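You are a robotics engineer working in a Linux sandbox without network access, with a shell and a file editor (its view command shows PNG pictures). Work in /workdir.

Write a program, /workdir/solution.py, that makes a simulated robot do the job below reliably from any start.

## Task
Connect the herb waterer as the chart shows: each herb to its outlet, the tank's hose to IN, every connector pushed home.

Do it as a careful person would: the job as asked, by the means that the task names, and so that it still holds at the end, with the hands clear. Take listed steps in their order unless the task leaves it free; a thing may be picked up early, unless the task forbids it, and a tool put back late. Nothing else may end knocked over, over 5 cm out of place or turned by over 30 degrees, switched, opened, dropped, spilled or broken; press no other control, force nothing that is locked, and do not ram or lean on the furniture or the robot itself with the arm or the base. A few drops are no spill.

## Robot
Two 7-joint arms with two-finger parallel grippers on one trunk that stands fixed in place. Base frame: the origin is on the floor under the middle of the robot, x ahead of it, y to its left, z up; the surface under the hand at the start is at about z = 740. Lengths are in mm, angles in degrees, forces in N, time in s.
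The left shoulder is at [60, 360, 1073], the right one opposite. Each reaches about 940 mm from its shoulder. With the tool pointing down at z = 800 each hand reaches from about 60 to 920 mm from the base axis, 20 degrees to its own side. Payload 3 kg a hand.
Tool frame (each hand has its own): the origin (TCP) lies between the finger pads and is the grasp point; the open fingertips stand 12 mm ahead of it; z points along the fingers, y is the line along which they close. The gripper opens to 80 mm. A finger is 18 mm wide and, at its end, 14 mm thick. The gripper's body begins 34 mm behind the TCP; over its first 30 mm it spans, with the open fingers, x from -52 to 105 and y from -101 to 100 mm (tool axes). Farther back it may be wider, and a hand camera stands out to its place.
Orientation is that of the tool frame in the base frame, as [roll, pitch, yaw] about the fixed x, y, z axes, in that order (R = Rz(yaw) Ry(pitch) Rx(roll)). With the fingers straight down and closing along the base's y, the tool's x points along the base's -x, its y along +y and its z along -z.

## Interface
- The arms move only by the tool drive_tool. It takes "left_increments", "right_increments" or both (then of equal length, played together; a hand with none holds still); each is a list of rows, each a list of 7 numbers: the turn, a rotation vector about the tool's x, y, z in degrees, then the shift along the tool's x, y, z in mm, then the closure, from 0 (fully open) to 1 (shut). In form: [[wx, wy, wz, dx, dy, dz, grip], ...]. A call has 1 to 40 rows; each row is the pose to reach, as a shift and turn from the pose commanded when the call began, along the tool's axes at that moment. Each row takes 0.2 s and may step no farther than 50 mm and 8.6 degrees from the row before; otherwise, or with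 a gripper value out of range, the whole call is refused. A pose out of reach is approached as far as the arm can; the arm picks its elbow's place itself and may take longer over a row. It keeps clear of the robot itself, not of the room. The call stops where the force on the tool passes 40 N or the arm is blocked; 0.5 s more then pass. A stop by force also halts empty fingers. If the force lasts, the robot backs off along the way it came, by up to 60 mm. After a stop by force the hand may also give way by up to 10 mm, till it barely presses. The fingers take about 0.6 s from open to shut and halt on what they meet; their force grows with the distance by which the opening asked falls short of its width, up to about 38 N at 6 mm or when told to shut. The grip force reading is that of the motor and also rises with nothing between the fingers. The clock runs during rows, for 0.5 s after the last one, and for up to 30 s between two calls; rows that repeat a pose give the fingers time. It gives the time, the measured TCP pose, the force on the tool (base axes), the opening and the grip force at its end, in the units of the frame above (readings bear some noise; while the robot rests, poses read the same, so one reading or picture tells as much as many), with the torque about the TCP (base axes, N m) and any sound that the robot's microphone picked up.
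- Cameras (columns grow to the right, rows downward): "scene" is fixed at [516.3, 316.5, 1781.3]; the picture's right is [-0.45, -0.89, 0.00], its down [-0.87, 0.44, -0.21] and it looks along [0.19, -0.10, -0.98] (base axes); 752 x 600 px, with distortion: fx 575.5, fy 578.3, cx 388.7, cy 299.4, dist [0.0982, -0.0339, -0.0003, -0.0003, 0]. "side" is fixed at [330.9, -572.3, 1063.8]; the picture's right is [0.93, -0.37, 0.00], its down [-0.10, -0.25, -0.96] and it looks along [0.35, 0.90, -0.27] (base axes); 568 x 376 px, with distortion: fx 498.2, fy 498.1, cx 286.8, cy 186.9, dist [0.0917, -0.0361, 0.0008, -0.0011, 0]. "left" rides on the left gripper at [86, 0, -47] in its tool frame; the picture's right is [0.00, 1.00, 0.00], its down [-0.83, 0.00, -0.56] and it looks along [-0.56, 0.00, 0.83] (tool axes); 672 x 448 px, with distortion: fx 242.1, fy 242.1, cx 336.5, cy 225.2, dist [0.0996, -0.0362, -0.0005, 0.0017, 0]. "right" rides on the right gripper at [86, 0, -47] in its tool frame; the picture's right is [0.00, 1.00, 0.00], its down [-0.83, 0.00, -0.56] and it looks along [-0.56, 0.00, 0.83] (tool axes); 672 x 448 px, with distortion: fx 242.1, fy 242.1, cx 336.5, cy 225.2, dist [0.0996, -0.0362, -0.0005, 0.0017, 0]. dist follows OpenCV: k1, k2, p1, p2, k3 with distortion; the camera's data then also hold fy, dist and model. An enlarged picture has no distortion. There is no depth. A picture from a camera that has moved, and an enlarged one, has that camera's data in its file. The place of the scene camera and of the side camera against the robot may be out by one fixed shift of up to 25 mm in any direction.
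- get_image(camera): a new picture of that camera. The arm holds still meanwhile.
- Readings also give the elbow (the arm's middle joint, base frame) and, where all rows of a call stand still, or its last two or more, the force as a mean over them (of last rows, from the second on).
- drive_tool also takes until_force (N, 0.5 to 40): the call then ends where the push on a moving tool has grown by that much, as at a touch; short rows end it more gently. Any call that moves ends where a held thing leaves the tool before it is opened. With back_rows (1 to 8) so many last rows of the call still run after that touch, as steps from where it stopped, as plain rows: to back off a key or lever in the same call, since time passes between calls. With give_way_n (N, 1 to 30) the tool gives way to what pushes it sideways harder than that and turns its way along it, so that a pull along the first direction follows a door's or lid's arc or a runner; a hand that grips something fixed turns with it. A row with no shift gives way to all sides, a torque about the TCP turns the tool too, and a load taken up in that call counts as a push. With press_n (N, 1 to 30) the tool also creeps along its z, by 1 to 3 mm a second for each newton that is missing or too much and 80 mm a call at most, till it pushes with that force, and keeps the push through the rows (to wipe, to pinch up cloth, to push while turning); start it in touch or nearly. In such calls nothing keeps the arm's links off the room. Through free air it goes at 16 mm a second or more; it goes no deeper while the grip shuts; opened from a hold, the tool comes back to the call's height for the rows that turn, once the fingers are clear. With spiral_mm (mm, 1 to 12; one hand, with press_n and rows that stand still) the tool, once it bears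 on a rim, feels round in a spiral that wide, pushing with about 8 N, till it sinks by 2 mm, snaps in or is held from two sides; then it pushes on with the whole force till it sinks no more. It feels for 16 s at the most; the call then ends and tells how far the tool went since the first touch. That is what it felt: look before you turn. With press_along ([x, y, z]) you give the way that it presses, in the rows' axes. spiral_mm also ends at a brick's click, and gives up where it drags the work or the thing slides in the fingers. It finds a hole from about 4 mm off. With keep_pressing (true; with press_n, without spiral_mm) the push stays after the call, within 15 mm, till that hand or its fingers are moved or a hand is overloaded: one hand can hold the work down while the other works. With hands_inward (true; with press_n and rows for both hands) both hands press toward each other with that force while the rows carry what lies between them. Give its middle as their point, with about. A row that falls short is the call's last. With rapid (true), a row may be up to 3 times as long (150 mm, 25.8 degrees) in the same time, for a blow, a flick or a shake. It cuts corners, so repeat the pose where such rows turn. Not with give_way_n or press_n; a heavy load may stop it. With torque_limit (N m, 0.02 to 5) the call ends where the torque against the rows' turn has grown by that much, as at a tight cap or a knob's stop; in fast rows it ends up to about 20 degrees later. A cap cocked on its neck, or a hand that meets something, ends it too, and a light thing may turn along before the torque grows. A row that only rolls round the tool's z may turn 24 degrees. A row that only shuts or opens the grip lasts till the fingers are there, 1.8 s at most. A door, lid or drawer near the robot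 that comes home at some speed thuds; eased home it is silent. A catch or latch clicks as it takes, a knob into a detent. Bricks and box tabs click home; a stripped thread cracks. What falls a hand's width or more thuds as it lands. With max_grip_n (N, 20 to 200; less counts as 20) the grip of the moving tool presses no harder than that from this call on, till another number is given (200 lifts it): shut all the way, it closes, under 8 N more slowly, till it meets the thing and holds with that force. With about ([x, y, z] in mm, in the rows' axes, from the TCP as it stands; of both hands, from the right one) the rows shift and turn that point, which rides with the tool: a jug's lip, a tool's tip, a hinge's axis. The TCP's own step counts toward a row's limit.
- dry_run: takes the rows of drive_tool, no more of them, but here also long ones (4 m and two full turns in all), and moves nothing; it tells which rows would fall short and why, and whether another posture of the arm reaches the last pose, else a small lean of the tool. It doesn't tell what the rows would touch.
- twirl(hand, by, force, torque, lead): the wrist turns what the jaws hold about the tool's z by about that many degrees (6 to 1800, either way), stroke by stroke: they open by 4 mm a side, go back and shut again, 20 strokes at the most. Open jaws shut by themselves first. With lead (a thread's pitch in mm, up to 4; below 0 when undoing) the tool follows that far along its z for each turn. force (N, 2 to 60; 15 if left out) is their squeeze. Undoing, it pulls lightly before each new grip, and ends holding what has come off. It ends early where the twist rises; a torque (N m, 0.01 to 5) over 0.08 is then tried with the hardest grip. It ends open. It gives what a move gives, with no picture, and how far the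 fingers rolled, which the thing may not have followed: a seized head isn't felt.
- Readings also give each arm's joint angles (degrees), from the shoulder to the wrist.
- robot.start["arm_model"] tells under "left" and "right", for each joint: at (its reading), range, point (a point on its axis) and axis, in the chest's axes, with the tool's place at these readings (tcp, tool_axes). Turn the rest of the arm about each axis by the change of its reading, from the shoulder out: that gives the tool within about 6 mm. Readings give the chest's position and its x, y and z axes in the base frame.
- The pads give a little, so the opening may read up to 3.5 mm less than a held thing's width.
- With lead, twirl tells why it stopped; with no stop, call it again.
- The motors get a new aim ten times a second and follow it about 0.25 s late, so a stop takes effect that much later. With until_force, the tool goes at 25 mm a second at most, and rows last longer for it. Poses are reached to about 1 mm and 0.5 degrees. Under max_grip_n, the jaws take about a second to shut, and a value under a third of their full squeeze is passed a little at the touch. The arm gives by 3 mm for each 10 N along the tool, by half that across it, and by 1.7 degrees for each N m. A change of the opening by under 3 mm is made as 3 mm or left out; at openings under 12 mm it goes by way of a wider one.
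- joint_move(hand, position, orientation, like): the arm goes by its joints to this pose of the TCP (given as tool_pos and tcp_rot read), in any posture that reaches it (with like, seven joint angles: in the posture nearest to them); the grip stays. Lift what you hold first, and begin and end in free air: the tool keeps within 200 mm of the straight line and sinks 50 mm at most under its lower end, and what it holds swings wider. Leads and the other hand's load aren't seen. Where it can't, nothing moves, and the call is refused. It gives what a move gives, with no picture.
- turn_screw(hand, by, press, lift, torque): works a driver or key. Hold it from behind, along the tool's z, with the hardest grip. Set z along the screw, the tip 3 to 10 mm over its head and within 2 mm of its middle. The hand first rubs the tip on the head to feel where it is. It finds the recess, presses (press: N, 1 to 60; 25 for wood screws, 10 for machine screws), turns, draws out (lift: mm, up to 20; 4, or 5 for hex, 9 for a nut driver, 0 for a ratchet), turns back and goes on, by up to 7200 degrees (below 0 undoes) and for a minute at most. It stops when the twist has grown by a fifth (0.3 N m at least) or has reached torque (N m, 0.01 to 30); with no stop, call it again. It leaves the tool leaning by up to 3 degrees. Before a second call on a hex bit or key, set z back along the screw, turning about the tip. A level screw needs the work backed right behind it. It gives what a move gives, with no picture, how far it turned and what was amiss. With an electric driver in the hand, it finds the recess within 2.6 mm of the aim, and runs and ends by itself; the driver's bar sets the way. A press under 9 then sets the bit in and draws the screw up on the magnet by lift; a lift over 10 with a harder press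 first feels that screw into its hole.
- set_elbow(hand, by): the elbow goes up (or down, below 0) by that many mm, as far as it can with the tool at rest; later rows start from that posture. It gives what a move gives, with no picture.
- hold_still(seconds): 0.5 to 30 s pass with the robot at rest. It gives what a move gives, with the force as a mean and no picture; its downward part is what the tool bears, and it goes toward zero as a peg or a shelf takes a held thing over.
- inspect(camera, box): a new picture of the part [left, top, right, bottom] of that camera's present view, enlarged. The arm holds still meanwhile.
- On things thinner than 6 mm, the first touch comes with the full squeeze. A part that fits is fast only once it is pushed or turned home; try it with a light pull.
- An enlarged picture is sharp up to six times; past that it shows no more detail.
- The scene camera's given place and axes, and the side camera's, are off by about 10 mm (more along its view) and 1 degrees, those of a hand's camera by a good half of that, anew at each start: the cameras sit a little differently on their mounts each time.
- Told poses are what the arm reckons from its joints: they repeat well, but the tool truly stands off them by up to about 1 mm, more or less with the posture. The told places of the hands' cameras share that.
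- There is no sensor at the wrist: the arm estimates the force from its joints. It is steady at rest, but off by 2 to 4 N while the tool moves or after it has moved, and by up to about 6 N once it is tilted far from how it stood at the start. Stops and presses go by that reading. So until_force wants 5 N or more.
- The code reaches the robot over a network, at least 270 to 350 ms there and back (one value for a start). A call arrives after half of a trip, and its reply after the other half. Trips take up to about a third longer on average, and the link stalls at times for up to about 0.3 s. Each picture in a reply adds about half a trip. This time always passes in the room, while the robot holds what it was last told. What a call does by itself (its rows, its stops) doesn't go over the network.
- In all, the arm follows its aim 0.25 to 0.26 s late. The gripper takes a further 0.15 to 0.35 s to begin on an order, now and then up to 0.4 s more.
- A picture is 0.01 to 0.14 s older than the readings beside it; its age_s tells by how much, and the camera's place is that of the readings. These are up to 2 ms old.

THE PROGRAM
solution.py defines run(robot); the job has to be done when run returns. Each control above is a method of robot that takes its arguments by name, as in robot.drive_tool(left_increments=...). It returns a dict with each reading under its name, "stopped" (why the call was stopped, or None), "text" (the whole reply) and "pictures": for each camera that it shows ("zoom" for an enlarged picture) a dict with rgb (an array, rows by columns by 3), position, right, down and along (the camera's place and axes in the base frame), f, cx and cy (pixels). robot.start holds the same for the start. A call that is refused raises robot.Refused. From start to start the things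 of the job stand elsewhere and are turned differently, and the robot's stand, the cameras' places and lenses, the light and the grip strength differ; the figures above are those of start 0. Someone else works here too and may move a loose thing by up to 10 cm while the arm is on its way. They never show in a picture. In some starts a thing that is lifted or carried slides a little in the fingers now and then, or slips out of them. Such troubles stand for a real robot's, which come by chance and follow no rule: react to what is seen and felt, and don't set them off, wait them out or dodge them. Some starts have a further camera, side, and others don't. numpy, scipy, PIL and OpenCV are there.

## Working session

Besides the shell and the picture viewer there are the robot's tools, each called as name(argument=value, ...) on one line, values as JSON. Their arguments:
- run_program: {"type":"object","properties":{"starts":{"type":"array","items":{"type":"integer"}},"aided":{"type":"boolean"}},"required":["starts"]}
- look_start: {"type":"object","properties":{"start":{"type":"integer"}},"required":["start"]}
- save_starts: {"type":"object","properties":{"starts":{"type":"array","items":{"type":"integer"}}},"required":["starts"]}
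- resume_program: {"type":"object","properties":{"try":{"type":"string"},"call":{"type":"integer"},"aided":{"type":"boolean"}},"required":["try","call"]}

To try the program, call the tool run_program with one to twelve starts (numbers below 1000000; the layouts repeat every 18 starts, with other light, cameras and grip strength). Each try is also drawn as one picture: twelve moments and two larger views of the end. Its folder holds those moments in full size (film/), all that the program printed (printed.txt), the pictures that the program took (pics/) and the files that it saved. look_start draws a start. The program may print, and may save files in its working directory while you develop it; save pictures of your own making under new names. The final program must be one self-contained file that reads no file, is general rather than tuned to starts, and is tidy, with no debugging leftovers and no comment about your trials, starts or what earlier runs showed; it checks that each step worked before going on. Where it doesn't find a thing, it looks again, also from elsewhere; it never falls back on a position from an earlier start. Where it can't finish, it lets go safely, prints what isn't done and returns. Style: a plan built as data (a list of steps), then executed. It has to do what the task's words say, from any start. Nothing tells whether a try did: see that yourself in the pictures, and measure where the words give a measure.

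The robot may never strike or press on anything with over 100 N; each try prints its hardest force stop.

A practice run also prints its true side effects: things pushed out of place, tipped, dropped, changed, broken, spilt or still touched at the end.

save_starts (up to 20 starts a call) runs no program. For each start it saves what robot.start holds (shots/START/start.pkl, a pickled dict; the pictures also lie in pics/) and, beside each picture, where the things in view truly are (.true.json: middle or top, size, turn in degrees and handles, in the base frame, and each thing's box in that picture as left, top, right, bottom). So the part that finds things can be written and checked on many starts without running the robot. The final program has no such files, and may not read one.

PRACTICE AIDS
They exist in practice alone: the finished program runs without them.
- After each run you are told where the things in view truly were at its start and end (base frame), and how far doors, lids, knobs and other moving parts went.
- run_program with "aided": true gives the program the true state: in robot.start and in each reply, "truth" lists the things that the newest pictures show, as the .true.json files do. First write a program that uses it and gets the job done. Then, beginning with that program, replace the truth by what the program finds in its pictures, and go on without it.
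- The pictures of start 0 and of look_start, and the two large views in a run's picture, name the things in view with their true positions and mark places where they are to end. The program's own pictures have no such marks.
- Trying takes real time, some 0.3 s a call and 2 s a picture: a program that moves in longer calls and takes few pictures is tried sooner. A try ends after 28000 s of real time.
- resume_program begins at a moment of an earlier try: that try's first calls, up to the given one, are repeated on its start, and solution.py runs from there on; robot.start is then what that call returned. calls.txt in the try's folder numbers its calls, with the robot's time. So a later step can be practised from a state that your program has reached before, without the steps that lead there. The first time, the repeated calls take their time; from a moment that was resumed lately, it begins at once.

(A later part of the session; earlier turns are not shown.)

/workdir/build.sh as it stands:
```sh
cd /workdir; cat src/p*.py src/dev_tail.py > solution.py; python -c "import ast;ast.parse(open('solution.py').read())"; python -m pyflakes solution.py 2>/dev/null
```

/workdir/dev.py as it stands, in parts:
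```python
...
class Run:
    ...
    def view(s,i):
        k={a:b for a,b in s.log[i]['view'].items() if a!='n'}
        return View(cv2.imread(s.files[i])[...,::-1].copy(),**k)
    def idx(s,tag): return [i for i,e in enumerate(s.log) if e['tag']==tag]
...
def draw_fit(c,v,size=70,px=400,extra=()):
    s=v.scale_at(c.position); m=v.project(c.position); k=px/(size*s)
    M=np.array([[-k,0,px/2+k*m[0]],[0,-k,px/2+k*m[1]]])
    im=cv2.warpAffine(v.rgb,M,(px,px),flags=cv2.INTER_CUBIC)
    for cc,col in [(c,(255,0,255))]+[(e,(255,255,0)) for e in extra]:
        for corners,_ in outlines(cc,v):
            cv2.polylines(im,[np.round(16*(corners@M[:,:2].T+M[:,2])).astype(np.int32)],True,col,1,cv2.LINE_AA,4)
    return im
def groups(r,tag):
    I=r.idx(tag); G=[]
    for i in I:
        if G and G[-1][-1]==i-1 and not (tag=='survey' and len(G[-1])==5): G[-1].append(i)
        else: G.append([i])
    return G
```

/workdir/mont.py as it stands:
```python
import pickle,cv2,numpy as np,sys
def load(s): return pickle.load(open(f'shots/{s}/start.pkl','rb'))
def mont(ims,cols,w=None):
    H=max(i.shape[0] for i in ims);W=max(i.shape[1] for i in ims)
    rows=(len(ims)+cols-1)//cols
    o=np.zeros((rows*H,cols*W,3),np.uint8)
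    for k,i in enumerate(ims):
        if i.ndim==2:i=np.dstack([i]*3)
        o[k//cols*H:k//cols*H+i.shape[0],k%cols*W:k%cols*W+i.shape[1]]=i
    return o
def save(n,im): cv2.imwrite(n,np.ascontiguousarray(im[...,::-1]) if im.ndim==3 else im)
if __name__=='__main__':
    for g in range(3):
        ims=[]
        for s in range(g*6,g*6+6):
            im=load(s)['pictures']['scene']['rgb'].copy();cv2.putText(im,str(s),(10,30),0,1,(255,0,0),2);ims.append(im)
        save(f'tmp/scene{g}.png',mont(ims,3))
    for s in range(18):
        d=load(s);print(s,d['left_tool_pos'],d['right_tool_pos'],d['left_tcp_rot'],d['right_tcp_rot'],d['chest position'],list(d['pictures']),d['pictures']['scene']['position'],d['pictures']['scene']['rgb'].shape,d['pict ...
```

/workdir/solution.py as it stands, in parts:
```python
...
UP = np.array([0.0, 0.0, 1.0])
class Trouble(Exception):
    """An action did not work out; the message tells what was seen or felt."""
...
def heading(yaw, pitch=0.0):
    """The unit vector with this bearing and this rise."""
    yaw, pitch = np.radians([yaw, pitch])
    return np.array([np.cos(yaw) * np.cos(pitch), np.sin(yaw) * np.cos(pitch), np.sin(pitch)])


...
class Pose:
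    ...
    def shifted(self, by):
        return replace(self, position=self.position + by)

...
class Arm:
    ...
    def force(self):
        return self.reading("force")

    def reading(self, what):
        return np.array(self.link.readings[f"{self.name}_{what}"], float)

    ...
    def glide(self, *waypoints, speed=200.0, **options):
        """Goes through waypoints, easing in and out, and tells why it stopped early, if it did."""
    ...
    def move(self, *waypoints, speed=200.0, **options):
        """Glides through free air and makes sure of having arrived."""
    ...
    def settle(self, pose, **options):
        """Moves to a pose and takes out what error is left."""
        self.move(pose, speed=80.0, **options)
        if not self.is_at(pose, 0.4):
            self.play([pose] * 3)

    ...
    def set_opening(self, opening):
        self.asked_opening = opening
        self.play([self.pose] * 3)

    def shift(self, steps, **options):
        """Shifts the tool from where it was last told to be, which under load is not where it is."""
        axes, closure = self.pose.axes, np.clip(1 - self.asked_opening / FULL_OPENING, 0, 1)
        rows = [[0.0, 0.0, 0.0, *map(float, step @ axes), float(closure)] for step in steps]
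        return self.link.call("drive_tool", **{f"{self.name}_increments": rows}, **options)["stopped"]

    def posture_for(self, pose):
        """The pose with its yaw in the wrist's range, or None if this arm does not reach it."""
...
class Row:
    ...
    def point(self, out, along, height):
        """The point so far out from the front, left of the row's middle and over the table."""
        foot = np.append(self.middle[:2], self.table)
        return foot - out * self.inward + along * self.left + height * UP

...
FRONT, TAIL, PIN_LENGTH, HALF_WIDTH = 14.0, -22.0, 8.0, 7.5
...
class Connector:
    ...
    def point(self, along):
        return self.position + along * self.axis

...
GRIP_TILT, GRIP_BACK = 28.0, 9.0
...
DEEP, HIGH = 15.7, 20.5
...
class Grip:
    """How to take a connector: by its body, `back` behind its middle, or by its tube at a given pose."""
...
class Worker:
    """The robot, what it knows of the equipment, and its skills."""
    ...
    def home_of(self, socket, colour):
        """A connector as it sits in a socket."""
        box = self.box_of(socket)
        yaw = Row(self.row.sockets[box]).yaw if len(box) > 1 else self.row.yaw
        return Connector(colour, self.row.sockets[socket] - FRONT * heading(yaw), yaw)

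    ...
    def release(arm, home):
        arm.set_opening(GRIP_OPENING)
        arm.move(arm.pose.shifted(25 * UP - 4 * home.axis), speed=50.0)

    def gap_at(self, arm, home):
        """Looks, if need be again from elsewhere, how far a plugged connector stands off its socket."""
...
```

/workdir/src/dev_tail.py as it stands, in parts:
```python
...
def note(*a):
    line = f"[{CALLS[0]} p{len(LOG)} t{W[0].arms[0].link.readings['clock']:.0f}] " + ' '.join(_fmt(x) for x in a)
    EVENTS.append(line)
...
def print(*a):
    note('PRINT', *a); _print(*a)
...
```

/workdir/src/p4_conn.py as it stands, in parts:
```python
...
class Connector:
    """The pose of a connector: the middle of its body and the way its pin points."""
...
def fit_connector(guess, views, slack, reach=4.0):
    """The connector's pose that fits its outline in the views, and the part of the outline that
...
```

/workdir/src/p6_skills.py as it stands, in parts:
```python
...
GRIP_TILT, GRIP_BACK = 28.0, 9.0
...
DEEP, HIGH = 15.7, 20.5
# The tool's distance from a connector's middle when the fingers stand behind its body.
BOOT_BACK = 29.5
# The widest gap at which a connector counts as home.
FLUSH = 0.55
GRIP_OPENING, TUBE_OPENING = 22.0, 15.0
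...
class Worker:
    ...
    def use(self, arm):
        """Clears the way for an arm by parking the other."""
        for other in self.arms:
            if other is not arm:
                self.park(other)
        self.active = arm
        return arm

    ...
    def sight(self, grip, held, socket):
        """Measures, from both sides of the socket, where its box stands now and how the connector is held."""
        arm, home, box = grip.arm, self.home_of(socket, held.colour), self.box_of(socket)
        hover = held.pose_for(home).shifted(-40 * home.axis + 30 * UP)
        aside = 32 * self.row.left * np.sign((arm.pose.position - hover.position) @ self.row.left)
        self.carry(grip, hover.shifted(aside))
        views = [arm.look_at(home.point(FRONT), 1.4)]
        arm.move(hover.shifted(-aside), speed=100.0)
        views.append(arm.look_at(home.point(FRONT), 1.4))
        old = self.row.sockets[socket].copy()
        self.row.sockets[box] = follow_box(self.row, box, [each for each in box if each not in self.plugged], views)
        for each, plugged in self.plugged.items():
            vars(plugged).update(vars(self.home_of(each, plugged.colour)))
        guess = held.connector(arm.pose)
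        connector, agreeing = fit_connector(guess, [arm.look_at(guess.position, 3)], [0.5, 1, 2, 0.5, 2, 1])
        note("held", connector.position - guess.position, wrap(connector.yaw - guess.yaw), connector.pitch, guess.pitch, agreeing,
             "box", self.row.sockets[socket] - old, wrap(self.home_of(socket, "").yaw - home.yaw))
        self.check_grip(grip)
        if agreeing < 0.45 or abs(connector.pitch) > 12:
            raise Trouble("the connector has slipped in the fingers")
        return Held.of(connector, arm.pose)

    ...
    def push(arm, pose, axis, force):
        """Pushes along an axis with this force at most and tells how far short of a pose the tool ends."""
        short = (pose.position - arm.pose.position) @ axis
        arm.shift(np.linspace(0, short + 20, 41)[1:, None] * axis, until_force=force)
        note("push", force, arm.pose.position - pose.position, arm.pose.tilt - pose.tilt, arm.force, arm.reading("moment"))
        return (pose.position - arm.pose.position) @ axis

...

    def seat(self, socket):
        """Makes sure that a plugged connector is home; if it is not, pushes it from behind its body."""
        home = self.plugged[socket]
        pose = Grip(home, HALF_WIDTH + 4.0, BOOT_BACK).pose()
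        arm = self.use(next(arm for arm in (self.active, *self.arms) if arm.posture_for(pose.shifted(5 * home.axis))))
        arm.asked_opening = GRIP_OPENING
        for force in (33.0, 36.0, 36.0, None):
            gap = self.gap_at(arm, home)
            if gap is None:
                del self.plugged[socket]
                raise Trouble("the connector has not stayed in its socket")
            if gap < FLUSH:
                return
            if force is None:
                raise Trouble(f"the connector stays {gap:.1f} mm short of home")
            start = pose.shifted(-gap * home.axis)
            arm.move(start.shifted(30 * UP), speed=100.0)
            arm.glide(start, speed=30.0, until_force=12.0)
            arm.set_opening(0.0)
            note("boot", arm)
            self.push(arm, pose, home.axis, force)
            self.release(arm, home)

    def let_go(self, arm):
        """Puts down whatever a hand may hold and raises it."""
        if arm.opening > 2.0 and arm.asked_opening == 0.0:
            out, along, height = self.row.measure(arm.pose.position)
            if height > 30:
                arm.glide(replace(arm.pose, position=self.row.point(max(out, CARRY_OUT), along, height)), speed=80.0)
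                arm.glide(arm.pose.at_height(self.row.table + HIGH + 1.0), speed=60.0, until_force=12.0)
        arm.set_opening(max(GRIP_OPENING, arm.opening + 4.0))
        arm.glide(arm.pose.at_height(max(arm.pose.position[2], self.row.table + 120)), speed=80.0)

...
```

View /workdir/tmp/a.png

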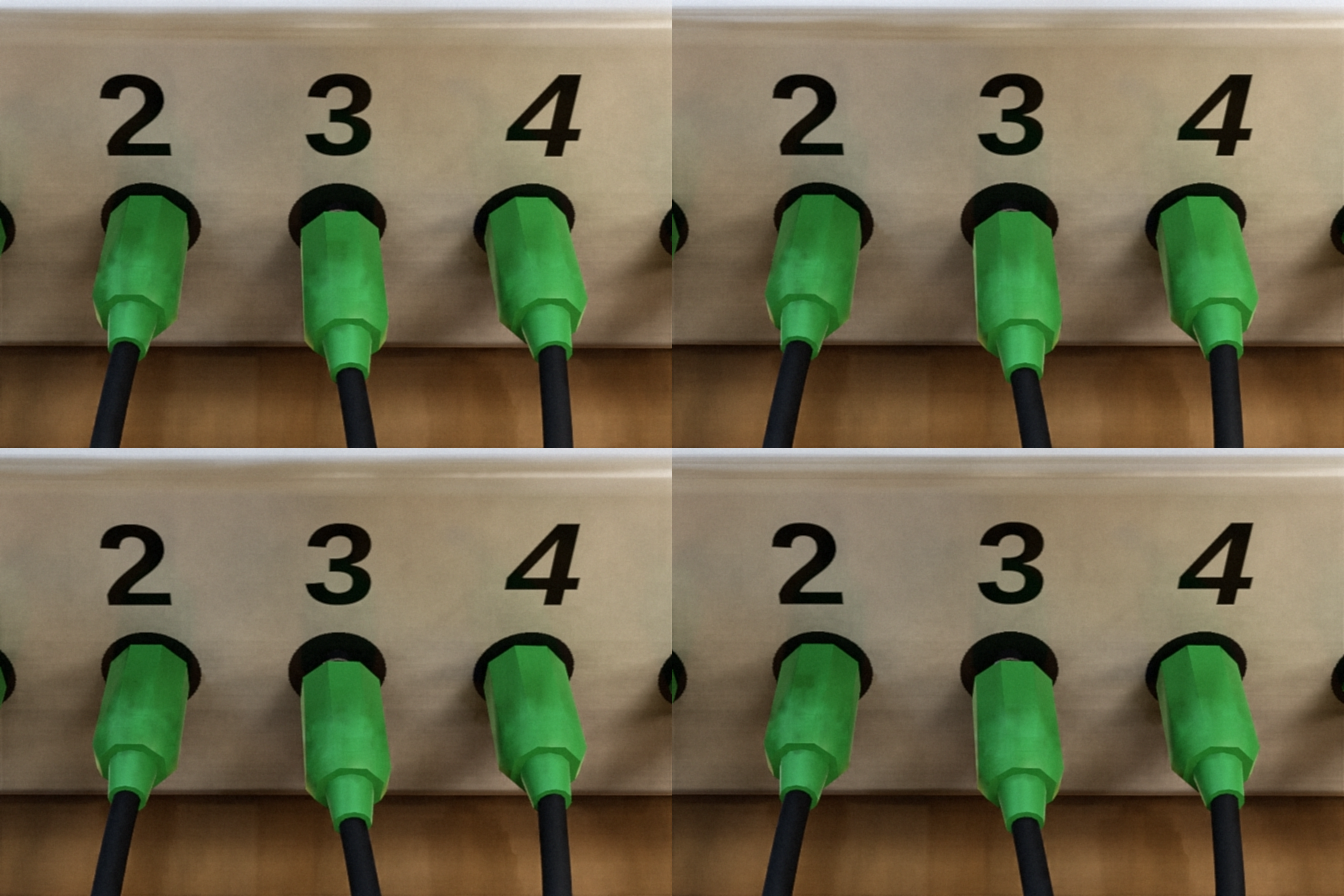

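```bash
cd /workdir && cat > t2.py <<'E'
from dev import *
r=Run('015_start0')
def near(e,k):
    s=e['sockets'][k]
    T=[t for t in e['truth'] if t['name']=='green connector']
    t=min(T,key=lambda t:np.linalg.norm(np.array(t['centre'])-s)); return {k:v for k,v in t.items() if k not in('name','size','box')}
socks=[8,2,3,9,6,1,7,7,7,10,4,4,4,0,5]
for i,k in zip(r.idx('release_and_check'),socks):
    print(i+1,k,r.log[i]['sockets'][k],near(r.log[i],k), 'held:',near(r.log[i-1],k)['tilt'])
r=Run('016_start0')
for e in r.log: print(near(e,5))
E
python t2.py; cat runs/016_start0/calls.txt | tail -5; cat ex0.py exlib.py | head -80
```

```text
39 8 [781.2 100.4 780.4] {'centre': [643.0, -43.0, 748.0], 'yaw': -176.0, 'tilt': 90, 'foot_top_z': [740.0, 755.0]} held: 90
50 2 [780.5 385.4 780.6] {'centre': [767.0, 385.0, 780.0], 'yaw': -60.0, 'tilt': 90, 'foot_top_z': [772.0, 788.0]} held: 90
61 3 [780.7 300.2 780.7] {'centre': [767.0, 300.0, 780.0], 'yaw': -174.0, 'tilt': 91, 'foot_top_z': [771.0, 788.0]} held: 94
72 9 [781.4  14.7 780.4] {'centre': [768.0, 15.0, 780.0], 'yaw': -106.0, 'tilt': 91, 'foot_top_z': [772.0, 788.0]} held: 90
83 6 [782.  186.6 780.4] {'centre': [768.0, 186.0, 780.0], 'yaw': 20.0, 'tilt': 90, 'foot_top_z': [772.0, 788.0]} held: 90
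94 1 [781.6 485.2 780.5] {'centre': [768.0, 485.0, 780.0], 'yaw': -42.0, 'tilt': 91, 'foot_top_z': [772.0, 788.0]} held: 90
105 7 [781.7 148.2 780.6] {'centre': [768.0, 148.0, 780.0], 'yaw': -117.0, 'tilt': 90, 'foot_top_z': [772.0, 788.0]} held: 90
106 7 [781.7 148.2 780.6] {'centre': [767.0, 148.0, 780.0], 'yaw': 143.0, 'tilt': 91, 'foot_top_z': [772.0, 788.0]} held: 90
107 7 [781.7 148.2 780.6] {'centre': [768.0, 148.0, 780.0], 'yaw': -18.0, 'tilt': 90, 'foot_top_z': [772.0, 788.0]} held: 91
118 10 [782.6 -84.7 780.5] {'centre': [767.0, -85.0, 779.0], 'yaw': 168.0, 'tilt': 94, 'foot_top_z': [770.0, 788.0]} held: 95
148 4 [782.3 262.7 780.4] {'centre': [768.0, 262.0, 780.0], 'yaw': -61.0, 'tilt': 90, 'foot_top_z': [772.0, 788.0]} held: 91
149 4 [782.3 262.7 780.4] {'centre': [768.0, 262.0, 780.0], 'yaw': -89.0, 'tilt': 90, 'foot_top_z': [772.0, 788.0]} held: 90
150 4 [782.3 262.7 780.4] {'centre': [768.0, 262.0, 780.0], 'yaw': -36.0, 'tilt': 91, 'foot_top_z': [772.0, 788.0]} held: 90
166 0 [781.2 585.4 780.6] {'centre': [768.0, 585.0, 780.0], 'yaw': -19.0, 'tilt': 90, 'foot_top_z': [772.0, 788.0]} held: 91
177 5 [782.4 224.8 780.4] {'centre': [764.0, 224.0, 779.0], 'yaw': -167.0, 'tilt': 93, 'foot_top_z': [770.0, 788.0]} held: 90
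{'centre': [764.0, 224.0, 779.0], 'yaw': -167.0, 'tilt': 93, 'foot_top_z': [770.0, 788.0]}
{'centre': [763.0, 223.0, 779.0], 'yaw': -136.0, 'tilt': 93, 'foot_top_z': [770.0, 788.0]}
{'centre': [763.0, 223.0, 779.0], 'yaw': -120.0, 'tilt': 92, 'foot_top_z': [770.0, 788.0]}
{'centre': [763.0, 223.0, 779.0], 'yaw': -113.0, 'tilt': 92, 'foot_top_z': [770.0, 788.0]}
477 957.5 s drive_tool
478 959.8 s drive_tool
479 961.6 s drive_tool
480 963.8 s drive_tool
481 964.1 s inspect
def park(a): a.move(a.pose.at_height(max(a.pose.position[2],950)),Pose(np.array([350.,a.side*430,1080])))
def setup(robot):
    link=Link(robot); arms={n:Arm(link,n) for n in SIDE}; L,R=arms['left'],arms['right']
    park(R)
    L.move(Pose(np.array([400.,130,1050]),0,10))
    TAG[0]='rough'
    full=L.look(); vs=[L.look_in_box(np.array([u,200.]),2,full.size) for u in (168,336,504)]
    pts=[p for v in vs for p in spot_sockets(v)]
    line=longest_line(pts); print(len(pts),len(line))
    row=Row(line)
    views={}
    TAG[0]='cal'
    for a,c in ((L,60),(R,-190)):
        views[a.name]=[]
        s=a.side
        for out,al,h,yaw,tilt,roll in [(130,0,170,0,-20,0),(140,0,150,0,0,0),(130,-120*s,130,35*s,10,0),(130,0,140,0,10,25),(130,0,140,0,10,-25),(100,0,100,0,20,0),(130,120*s,130,-35*s,10,0),(120,(230 if s>0 else -110),130,0,10,0)]:
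            a.move(Pose(row.point(out,c+al,h),row.yaw+yaw,tilt,roll)); views[a.name].append(a.look())
        if a is L:
            TAG[0]='chart'
            L.move(Pose(row.point(150,0,340),row.yaw,42)); full=L.look(); L.look_in_box(full.project(row.point(-180,0,170)),2,full.size)
            TAG[0]='cal'
        park(a)
    row,m=adjust_bundle(row,views); print(row.yaw,row.table,row.middle,m); print(row.measure(row.sockets).T)
    for n in m: arms[n].mount=m[n]
    NOTES['sockets']=row.sockets; NOTES['mounts']=m
    return L,R,row
def survey(L,row):
    TAG[0]='survey'
    L.move(L.pose.at_height(max(L.pose.position[2],900)),Pose(row.point(175,-10,430),row.yaw,-8))
    full=L.look()
    for al in (-400,-135,135,400): L.look_in_box(full.project(row.point(130,al,0)),2.8,full.size)
def rake(a,x,y,dx,z,dy=0):
    a.move(Pose(np.array([x-20,y,900]),0,22)); a.set_opening(0)
    a.move(Pose(np.array([x,y,800]),0,22))
    print(a.glide(Pose(np.array([x,y,z]),0,22),speed=60,until_force=14)); show(a,'down')
    print(a.glide(Pose(np.array([x-dx,y+dy,z]),0,22),speed=50)); show(a,'raked')
    a.move(a.pose.shifted([0,0,60]),speed=80)
    a.set_opening(80)
import numpy as np, pickle, time, cv2
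from scipy.spatial.transform import Rotation as Rot
np.set_printoptions(precision=2,suppress=True,linewidth=200)
def ori(yaw=0,tilt=0,roll=0):
    return (Rot.from_euler('z',yaw,degrees=True)*Rot.from_euler('x',roll,degrees=True)*Rot.from_euler('y',-tilt,degrees=True)).as_matrix()@np.diag([-1.,1,-1])
def K(p): return np.array([[p['f'],0,p['cx']],[0,p.get('fy',p['f']),p['cy']],[0,0,1.]])
def D(p): return np.array(p.get('dist',np.zeros(5)),float)
def A(p): return np.array([p['right'],p['down'],p['along']],float)
def proj(p,X):
    c=(np.array(X,float).reshape(-1,3)-p['position'])@A(p).T
    return cv2.projectPoints(c,np.zeros(3),np.zeros(3),K(p),D(p))[0].reshape(-1,2)
class X:
    def __init__(s,robot):
        s.rb=robot; s.r=robot.start; s.g={'left':0.,'right':0.}; s.log=[]; s.truth=robot.start.get('truth'); s.last={}
        if 'left_tool_pos' not in s.r: s.r=robot.hold_still(seconds=0.5)
        for h in s.g: s.g[h]=0. if s.r[h+'_opening']>70 else 1.
    def pose(s,h): return np.array(s.r[h+'_tool_pos'],float), Rot.from_euler('xyz',s.r[h+'_tcp_rot'],degrees=True).as_matrix()
    def show(s,h,tag=''):
        r=s.r; known=('left','right','chest','clock')
        extra=[l for l in r['text'].split('\n') if not l.startswith(known)]
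        print(tag,r['clock'],h,r[h+'_tool_pos'],r[h+'_tcp_rot'],'F',r[h+'_force'],'M',r[h+'_moment'],'o',r[h+'_opening'],r[h+'_finger_force'],r['stopped'],extra)
    def drive(s,h,rows,tag='',**kw):
        s.r=s.rb.drive_tool(**{h+'_increments':[[float(x) for x in r] for r in rows]},**kw); s.show(h,tag)
        if 'truth' in s.r: s.truth=s.r['truth']
    def go(s,h,p,R=None,g=None,v=40,w_=7,hold=0,tag='',**kw):
        if g is not None: s.g[h]=g
        p0,R0=s.pose(h)
        if R is None: R=R0
        d=R0.T@(np.array(p)-p0); w=Rot.from_matrix(R0.T@R).as_rotvec(degrees=True)
        n=int(max(np.linalg.norm(d)/v,np.linalg.norm(w)/w_))+1
        rows=[[*(w*k/n),*(d*k/n),s.g[h]] for k in range(1,n+1)]
        s.drive(h,rows+[rows[-1]]*hold,tag,**kw)
    def rel(s,h,d,n=1,hold=0,tag='',**kw):
        d=s.pose(h)[1].T@np.array(d,float)
        rows=[[0,0,0,*(d*k/n),s.g[h]] for k in range(1,n+1)]
        s.drive(h,rows+[rows[-1]]*hold,tag,**kw)
    def grip(s,h,opening,**kw):
        s.g[h]=1-opening/80; s.drive(h,[[0,0,0,0,0,0,s.g[h]]]*3,'grip',**kw)
    def pic(s,c,box=None,tag=''):
        r=s.rb.get_image(camera=c) if box is None else s.rb.inspect(camera=c,box=[int(b) for b in box])
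        p=list(r['pictures'].values())[0]
        if 'truth' in r: s.truth=r['truth']
```

```bash
cd /workdir && cat > exh.py <<'E'
def tr(w,k):
    T=[t for t in w.arms[0].link.readings['truth'] if t['name']=='green connector']
    t=min(T,key=lambda t:np.linalg.norm(np.array(t['centre'])-w.row.sockets[k])); return t['centre'],t['tilt']
def st(a,pose,tag=''):
    note(tag,a.pose.position-pose.position,np.round(a.pose.angles-pose.angles,1),'F',a.force,'M',np.round(a.reading('moment')*100),a.opening)
E
cat > ex.py <<'E'
RESUME=('015_start0',455)
def EXPERIMENT(robot):
    w=Worker(robot)
    home=w.plugged[5]=w.home_of(5,'green'); a=w.arms[0]
    a.asked_opening=22
    gap=w.gap_at(a,home); note(tr(w,5))
    pose=Grip(home,DEEP-1,GRIP_BACK).pose()
    start=pose.shifted(-4.5*home.axis-1.0*UP)
    a.move(start.shifted(30*UP)); a.settle(start); st(a,pose,'at')
    a.set_opening(0); st(a,pose,'grip')
    a.shift([1.0*UP]*3); st(a,pose,'up')
    for k in range(16):
        a.shift([1.0*home.axis]*3); st(a,pose,k)
        if -a.force@home.axis>33: break
    a.shift([-4*home.axis]*3); st(a,pose,'relax')
    w.release(a,home); w.gap_at(a,home); note(tr(w,5))
E
cat src/p*.py src/dev_tail.py exh.py ex.py > solution.py
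```

```text
(no output)
```

resume_program(try="015_start0", call=455, aided=true)

```text
start 0: the program ran to its end; ended at 946 s after 26 calls; force stops 0; side effects: none; picture: runs/017_start0/film.png
truly, at the start (base frame, mm): black tube middle [531.0, 295.0, 743.0]; green connector middle [526.0, 592.0, 748.0], turned 169.0 degrees; green connector middle [536.0, -2.0, 748.0], turned 177.0 degrees; black tube middle [590.0, 303.0, 745.0]; green connector middle [615.0, 595.0, 748.0], turned -1.0 degrees; green connector middle [576.0, 9.0, 748.0], turned -158.0 degrees; black tube middle [601.0, 196.0, 743.0]; green connector middle [662.0, 485.0, 748.0], turned 122.0 degrees; green connector middle [571.0, -98.0, 748.0], turned 154.0 degrees; black tube middle [641.0, 144.0, 743.0]; green connector middle [668.0, 439.0, 748.0], turned 160.0 degrees; green connector middle [614.0, -152.0, 748.0], turned 170.0 degrees; black tube middle [673.0, 249.0, 743.0]; green connector middle [707.0, 544.0, 748.0], turned 153.0 degrees; green connector middle [642.0, -46.0, 748.0], turned 163.0 degrees; blue hose middle [717.0, -43.0, 745.0]
truly, at the end (base frame, mm): black tube middle [622.0, 314.0, 759.0]; green connector middle [768.0, 385.0, 780.0], turned -24.0 degrees; green connector middle [768.0, 300.0, 780.0], turned 158.0 degrees; black tube middle [625.0, 129.0, 755.0]; green connector middle [768.0, 187.0, 780.0], turned 36.0 degrees; green connector middle [767.0, 14.0, 780.0], turned -114.0 degrees; black tube middle [638.0, 327.0, 757.0]; green connector middle [768.0, 485.0, 780.0], turned -35.0 degrees; green connector middle [768.0, 149.0, 780.0], turned 175.0 degrees; black tube middle [642.0, 108.0, 756.0]; green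 connector middle [768.0, 263.0, 780.0], turned -90.0 degrees; green connector middle [767.0, -85.0, 779.0], turned 160.0 degrees; black tube middle [652.0, 376.0, 756.0]; green connector middle [768.0, 585.0, 780.0], turned -27.0 degrees; green connector middle [768.0, 224.0, 780.0], turned -162.0 degrees; blue hose middle [686.0, -56.0, 752.0]
```

```bash
cd /workdir; cat runs/017_start0/events.txt
```

```text
[457 p1 t908] gap 4.81
[457 p1 t908] ([764.0, 224.0, 779.0], 93)
[460 p1 t913] at [-4.2 -0.2 -1.4] [ 0.3 -0.4  0. ] F [-2.8 -0.1  0.9] M [5. 3. 4.] 21.90
[461 p1 t915] grip [-4.3 -0.4 -1.5] [ 0.3 -0.4  0. ] F [-3.6 -1.   0.7] M [5. 4. 4.] 14.20
[462 p1 t917] up [-4.3 -0.5 -1.3] [ 0.3 -0.7  0. ] F [-2.9 -0.5 -1.3] M [ 3. 15.  5.] 14.20
[463 p1 t918] 0 [-4.3 -0.4 -1.4] [ 0.2 -0.5  0.2] F [-7.1 -0.9 -1.9] M [ 2. 20.  1.] 14.20
[464 p1 t920] 1 [-4.3 -0.5 -1.3] [ 0.3 -0.5  0.3] F [-10.   -0.1  -1.1] M [ 4. 20.  5.] 14.20
[465 p1 t921] 2 [-4.2 -0.5 -1.3] [ 0.2 -0.6  0.3] F [-14.1  -0.4  -0.4] M [ 4. 19.  3.] 14.20
[466 p1 t923] 3 [-4.2 -0.5 -1.3] [ 0.2 -0.6  0.3] F [-14.   -0.4  -0.4] M [ 2. 20.  3.] 14.20
[467 p1 t924] 4 [-4.2 -0.5 -1.2] [ 0.2 -0.7  0.3] F [-18.1  -0.6   0.5] M [ 3. 19.  2.] 14.20
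[468 p1 t926] 5 [-4.2 -0.6 -1.3] [ 0.2 -0.6  0.3] F [-21.7   0.3   0.5] M [ 4. 13.  5.] 14.20
[469 p1 t927] 6 [-3.9 -0.7 -1.3] [ 0.2 -0.7  0.3] F [-24.6   0.3   0.6] M [ 0. 16.  4.] 14.20
[470 p1 t928] 7 [-0.5 -0.8 -1.1] [ 0.2 -0.5  0.3] F [-18.7   1.5   1. ] M [-18.  10.  -5.] 14.20
[471 p1 t930] 8 [-0.1 -0.8 -1. ] [ 0.2 -0.7  0.3] F [-21.8   1.8   0.6] M [-15.   8.  -7.] 14.20
[472 p1 t931] 9 [-0.1 -0.8 -1. ] [ 0.2 -0.7  0.3] F [-22.6   1.9   0.6] M [-16.  13.  -7.] 14.20
[473 p1 t933] 10 [-0.1 -0.8 -1. ] [ 0.1 -0.8  0.3] F [-26.5   1.7   1.4] M [-16.  10.  -7.] 14.20
[474 p1 t934] 11 [ 0.  -0.8 -0.9] [ 0.1 -0.9  0.4] F [-29.2   2.5   2.1] M [-17.  16.  -5.] 14.20
[475 p1 t936] 12 [ 0.  -0.8 -0.9] [ 0.1 -1.   0.4] F [-33.1   2.4   3. ] M [-17.  16.  -6.] 14.20
[476 p1 t937] relax [ 0.  -0.8 -0.9] [-0.  -0.9  0.3] F [-19.2   1.4   0.6] M [-17.  23. -12.] 14.20
[481 p2 t946] gap 0.13
[481 p2 t946] ([768.0, 224.0, 780.0], 91)
```

```bash
cd /workdir && python - <<'E'
s=open('src/p6_skills.py').read()
a=s.index("    def seat(self, socket):")
b=s.index("    def let_go(self, arm):")
s=s[:a]+'''    def seat(self, socket):
        """Makes sure that a plugged connector is home. One that is not hangs down a little, so it is
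        gripped as it hangs, levelled and pushed again."""
        home = self.plugged[socket]
        grip = Grip(home, DEEP - 1.0)
        pose = grip.pose()
        arm = self.use(next(arm for arm in (self.active, *self.arms) if arm.posture_for(pose.shifted(5 * home.axis))))
        arm.asked_opening = GRIP_OPENING
        for droop, force in ((3.0, 32.0), (1.0, 35.0), (5.0, 35.0), (None, None)):
            gap = self.gap_at(arm, home)
            if gap is None:
                del self.plugged[socket]
                raise Trouble("the connector has not stayed in its socket")
            if gap < FLUSH:
                return
            if force is None:
                raise Trouble(f"the connector stays {gap:.1f} mm short of home")
            hanging = replace(home, position=home.point(FRONT - gap + 0.5) - FRONT * heading(home.yaw, droop), pitch=droop)
            start = replace(grip.pose(hanging), tilt=GRIP_TILT + droop)
            arm.move(start.shifted(30 * UP), speed=100.0)
            arm.glide(start, speed=30.0, until_force=12.0)
            arm.set_opening(0.0)
            note("regrip", arm)
            arm.glide(pose.shifted((0.5 - gap) * home.axis))
            note("level", arm, arm.reading("moment"))
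            self.push(arm, pose, home.axis, force)
            self.release(arm, home)

'''+s[b:]
s=s.replace("# The tool's distance from a connector's middle when the fingers stand behind its body.\nBOOT_BACK = 29.5\n","")
open('src/p6_skills.py','w').write(s)
E
cat > ex.py <<'E'
RESUME=('015_start0',455)
def EXPERIMENT(robot):
    w=Worker(robot)
    w.plugged[5]=w.home_of(5,'green')
    for k in (5,10):
        try: w.seat(k)
        except Trouble as t: note(t)
        note(tr(w,k))
E
cat src/p*.py src/dev_tail.py exh.py ex.py > solution.py
```

```text
(no output)
```

resume_program(try="015_start0", call=455, aided=true)

```text
start 0: the program ran to its end; ended at 951 s after 22 calls; force stops 0; side effects: none; picture: runs/018_start0/film.png
truly, at the start (base frame, mm): black tube middle [531.0, 295.0, 743.0]; green connector middle [526.0, 592.0, 748.0], turned 169.0 degrees; green connector middle [536.0, -2.0, 748.0], turned 177.0 degrees; black tube middle [590.0, 303.0, 745.0]; green connector middle [615.0, 595.0, 748.0], turned -1.0 degrees; green connector middle [576.0, 9.0, 748.0], turned -158.0 degrees; black tube middle [601.0, 196.0, 743.0]; green connector middle [662.0, 485.0, 748.0], turned 122.0 degrees; green connector middle [571.0, -98.0, 748.0], turned 154.0 degrees; black tube middle [641.0, 144.0, 743.0]; green connector middle [668.0, 439.0, 748.0], turned 160.0 degrees; green connector middle [614.0, -152.0, 748.0], turned 170.0 degrees; black tube middle [673.0, 249.0, 743.0]; green connector middle [707.0, 544.0, 748.0], turned 153.0 degrees; green connector middle [642.0, -46.0, 748.0], turned 163.0 degrees; blue hose middle [717.0, -43.0, 745.0]
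truly, at the end (base frame, mm): black tube middle [622.0, 314.0, 759.0]; green connector middle [768.0, 385.0, 780.0], turned -24.0 degrees; green connector middle [767.0, 300.0, 780.0], turned 160.0 degrees; black tube middle [625.0, 129.0, 755.0]; green connector middle [767.0, 186.0, 780.0], turned 34.0 degrees; green connector middle [768.0, 15.0, 780.0], turned -116.0 degrees; black tube middle [637.0, 327.0, 757.0]; green connector middle [768.0, 485.0, 780.0], turned -34.0 degrees; green connector middle [768.0, 148.0, 780.0], turned 177.0 degrees; black tube middle [643.0, 108.0, 757.0]; green connector middle [768.0, 262.0, 780.0], turned -90.0 degrees; green connector middle [768.0, -86.0, 780.0], turned 104.0 degrees; black tube middle [653.0, 376.0, 756.0]; green connector middle [768.0, 585.0, 780.0], turned -27.0 degrees; green connector middle [768.0, 224.0, 780.0], turned -169.0 degrees; blue hose middle [686.0, -56.0, 752.0]
```

```bash
cd /workdir; cat runs/018_start0/events.txt; cat > t2.py <<'E'
from dev import *
r=Run('015_start0')
ims=[]
for g in groups(r,'sight'):
    im=cv2.rotate(r.view(g[-1]).rgb,cv2.ROTATE_180); im=cv2.resize(im,(420,280),interpolation=cv2.INTER_AREA)
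    cv2.putText(im,str(g[-1]+1),(5,20),0,.7,(255,255,0),2); ims.append(im)
save('tmp/a.png',mont(ims,4))
E
python t2.py
```

```text
[457 p1 t908] gap 4.81
[460 p1 t914] regrip left [ 26.1 -12.9  46.1] [ 0.  31.1 -0.1] F[-4.2 -0.9  0.4] o14.2
[461 p1 t916] level left [ 25.7 -12.9  47.8] [ 0.1 28.   0.3] F[-4.2 -0.5  1.8] o14.2 [-0.  -0.1 -0.1]
[462 p1 t922] push 32.00 [ 0.2 -0.7 -0.1] -0.40 [-5.1 -1.2  1.1] [-0.1 -0.1 -0.1]
[466 p2 t927] gap -0.25
[466 p2 t927] ([768.0, 224.0, 780.0], 91)
[468 p3 t931] gap 0.75
[471 p3 t938] regrip left [  22.6 -322.3   45.9] [-0.1 30.7  0.1] F[-3.5 -2.3  0.9] o14.3
[472 p3 t939] level left [  21.9 -322.6   47.1] [ 0.1 28.  -0. ] F[-6.7 -2.   1.1] o14.2 [-0.  -0.  -0.3]
[473 p3 t944] push 32.00 [-0.  -1.4 -0.4] -0.40 [-7.4  2.5  2. ] [-0.  -0.  -0.2]
[477 p4 t950] gap -0.38
[477 p4 t950] ([768.0, -86.0, 780.0], 90)
```

View /workdir/tmp/a.png

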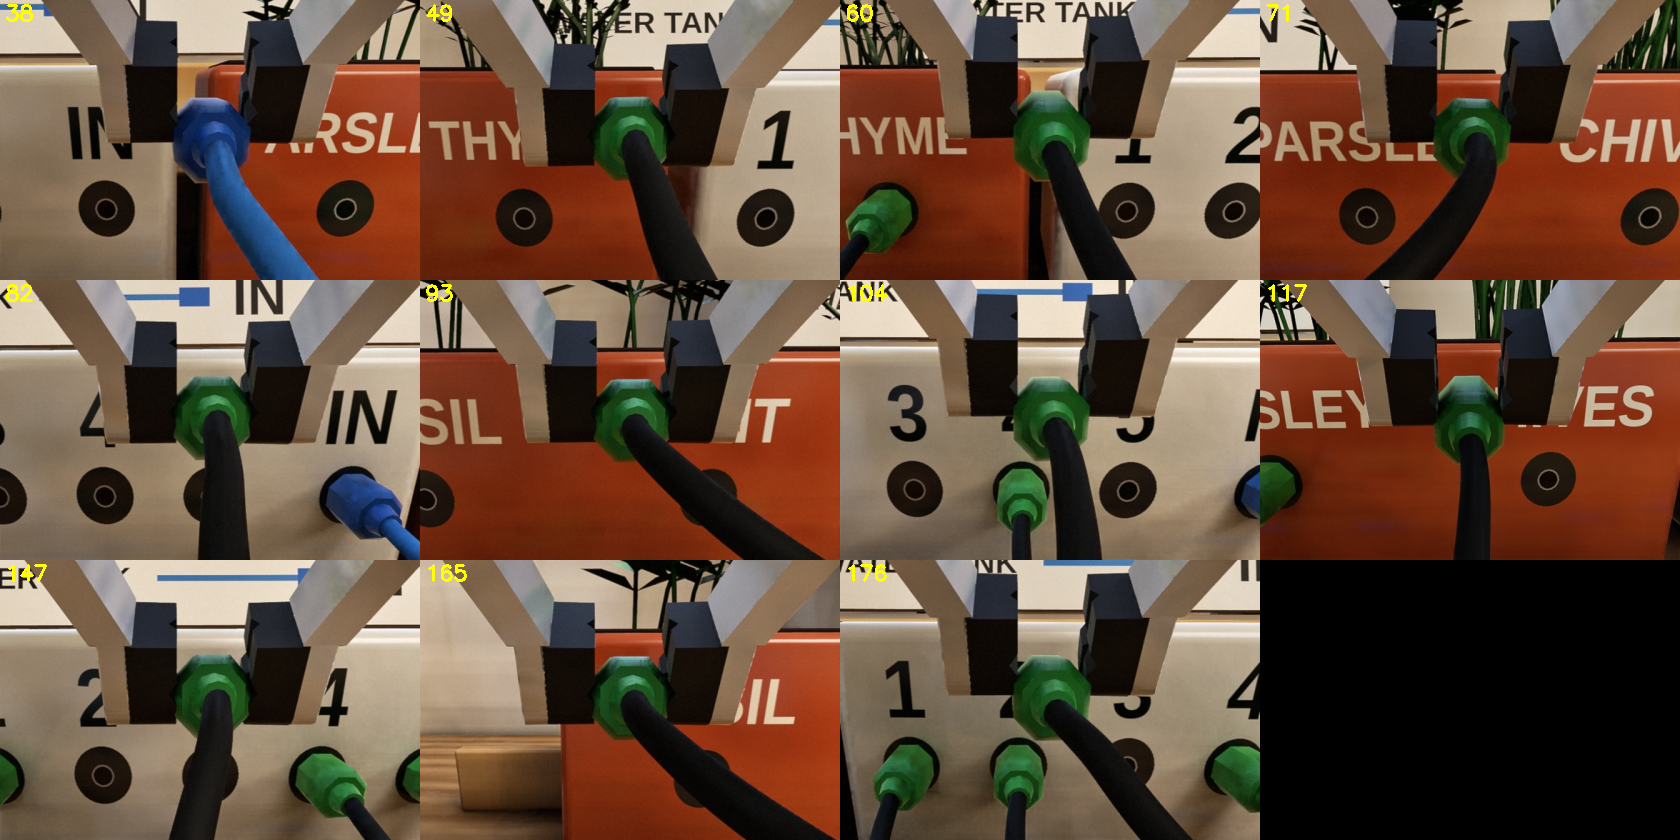

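```bash
cd /workdir && cat > t2.py <<'E'
from dev import *
r=Run('015_start0')
ims=[]
truth=[0,0,4,0,0,0,0,5,1,1,0]
for k,g in enumerate(groups(r,'sight')):
    i=g[-1]; v=r.view(i); p=r.pose(i)
    e=r.log[i]
    T=[t for t in e['truth'] if t['name']=='green connector']
    t=min(T,key=lambda t:np.linalg.norm(np.array(t['centre'])-p.position))
    high=k in (0,2,3,6,7,10)
    g0=Connector('blue' if k==0 else 'green',p.position+(7.5 if high else 9)*heading(p.yaw)-(13 if high else 8)*UP,p.yaw,0.)
    out=[]
    for slack in ([0.5,1,2,0.5,2,1],[1,1,2,0.5,6,1]):
        c,a=fit_connector(g0,[v],slack); out.append((np.round(c.position-g0.position,1),round(c.pitch,1),round(a,2)))
    print(i+1,truth[k],np.array(t['centre'])-g0.position,out)
    ims.append(draw_fit(c,v,size=30,px=300))
save('tmp/a.png',mont(ims,6))
E
python t2.py
```

```text
38 0 [ -83.5 -111.3  -61.8] [(array([0.5, 0.3, 0.2]), np.float64(-1.8), 0.66), (array([ 4.1,  0.3, -0. ]), np.float64(-1.3), 0.75)]
49 0 [-0.8  0.4 -0.7] [(array([ 1.2,  0.5, -0.2]), np.float64(0.5), 0.76), (array([ 3.1,  0.4, -0.2]), np.float64(0.6), 0.79)]
60 4 [-1.5 -0.2 -0.1] [(array([0.1, 0.6, 0.5]), np.float64(2.0), 0.85), (array([0.5, 0.6, 0.4]), np.float64(2.4), 0.85)]
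71 0 [0.6 1.4 0.2] [(array([2. , 0.6, 0.5]), np.float64(-0.1), 0.7), (array([3.7, 0.5, 0.4]), np.float64(0.1), 0.75)]
82 0 [-1.3  0.1 -0.4] [(array([ 0.1,  0.7, -0.4]), np.float64(-0.2), 0.81), (array([ 0.2,  0.7, -0.4]), np.float64(-0.2), 0.81)]
93 0 [-0.2 -0.3 -1.1] [(array([ 0.2,  0.6, -1.1]), np.float64(0.1), 0.69), (array([ 2.2,  0.6, -1.1]), np.float64(0.2), 0.78)]
104 0 [ 0.2  0.9 -1.1] [(array([ 0.1,  0.9, -0.5]), np.float64(-0.2), 0.86), (array([ 0.3,  0.9, -0.5]), np.float64(-0.2), 0.86)]
117 5 [ 2.6 -0.1 -0.6] [(array([0.3, 0.3, 0.4]), np.float64(0.5), 0.82), (array([ 4.9,  0.2, -0.2]), np.float64(3.0), 0.85)]
147 1 [-1.5  0.1  0.3] [(array([0.1, 0.7, 0.1]), np.float64(-0.2), 0.81), (array([0.2, 0.7, 0.1]), np.float64(-0.2), 0.81)]
165 1 [-0.8  0.1 -0.1] [(array([ 1.9,  0.5, -0.4]), np.float64(1.2), 0.69), (array([ 2.3,  0.5, -0.3]), np.float64(1.2), 0.69)]
176 0 [-2.1  0.7 -1.6] [(array([-0. ,  0.7, -0.6]), np.float64(-0.5), 0.85), (array([-0.2,  0.7, -0.5]), np.float64(-0.6), 0.85)]
```

View /workdir/tmp/a.png

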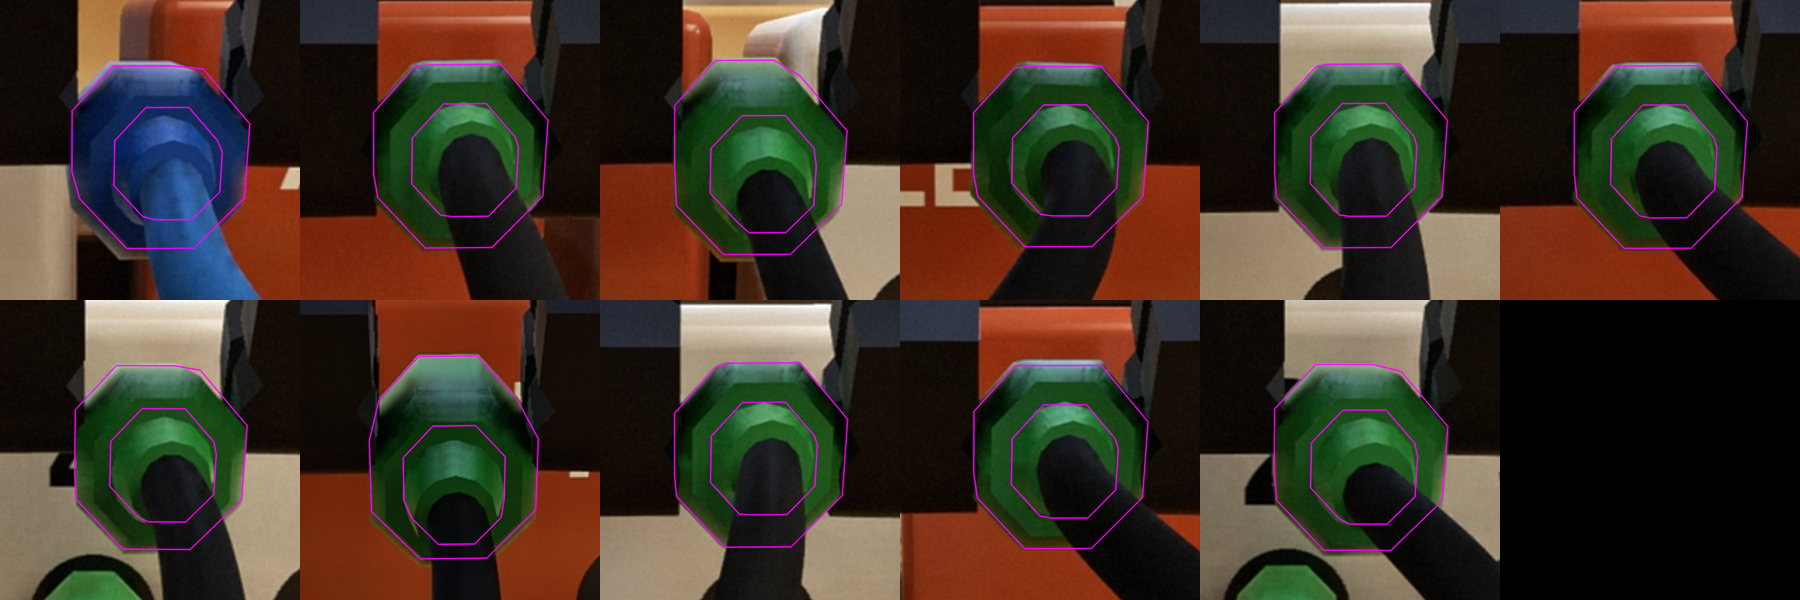

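```bash
cd /workdir && sed -i 's/\[0.5, 1, 2, 0.5, 2, 1\])/[0.15, 1, 2, 0.5, 4, 1])/' src/p6_skills.py && sh build.sh
```

```text
(no output)
```

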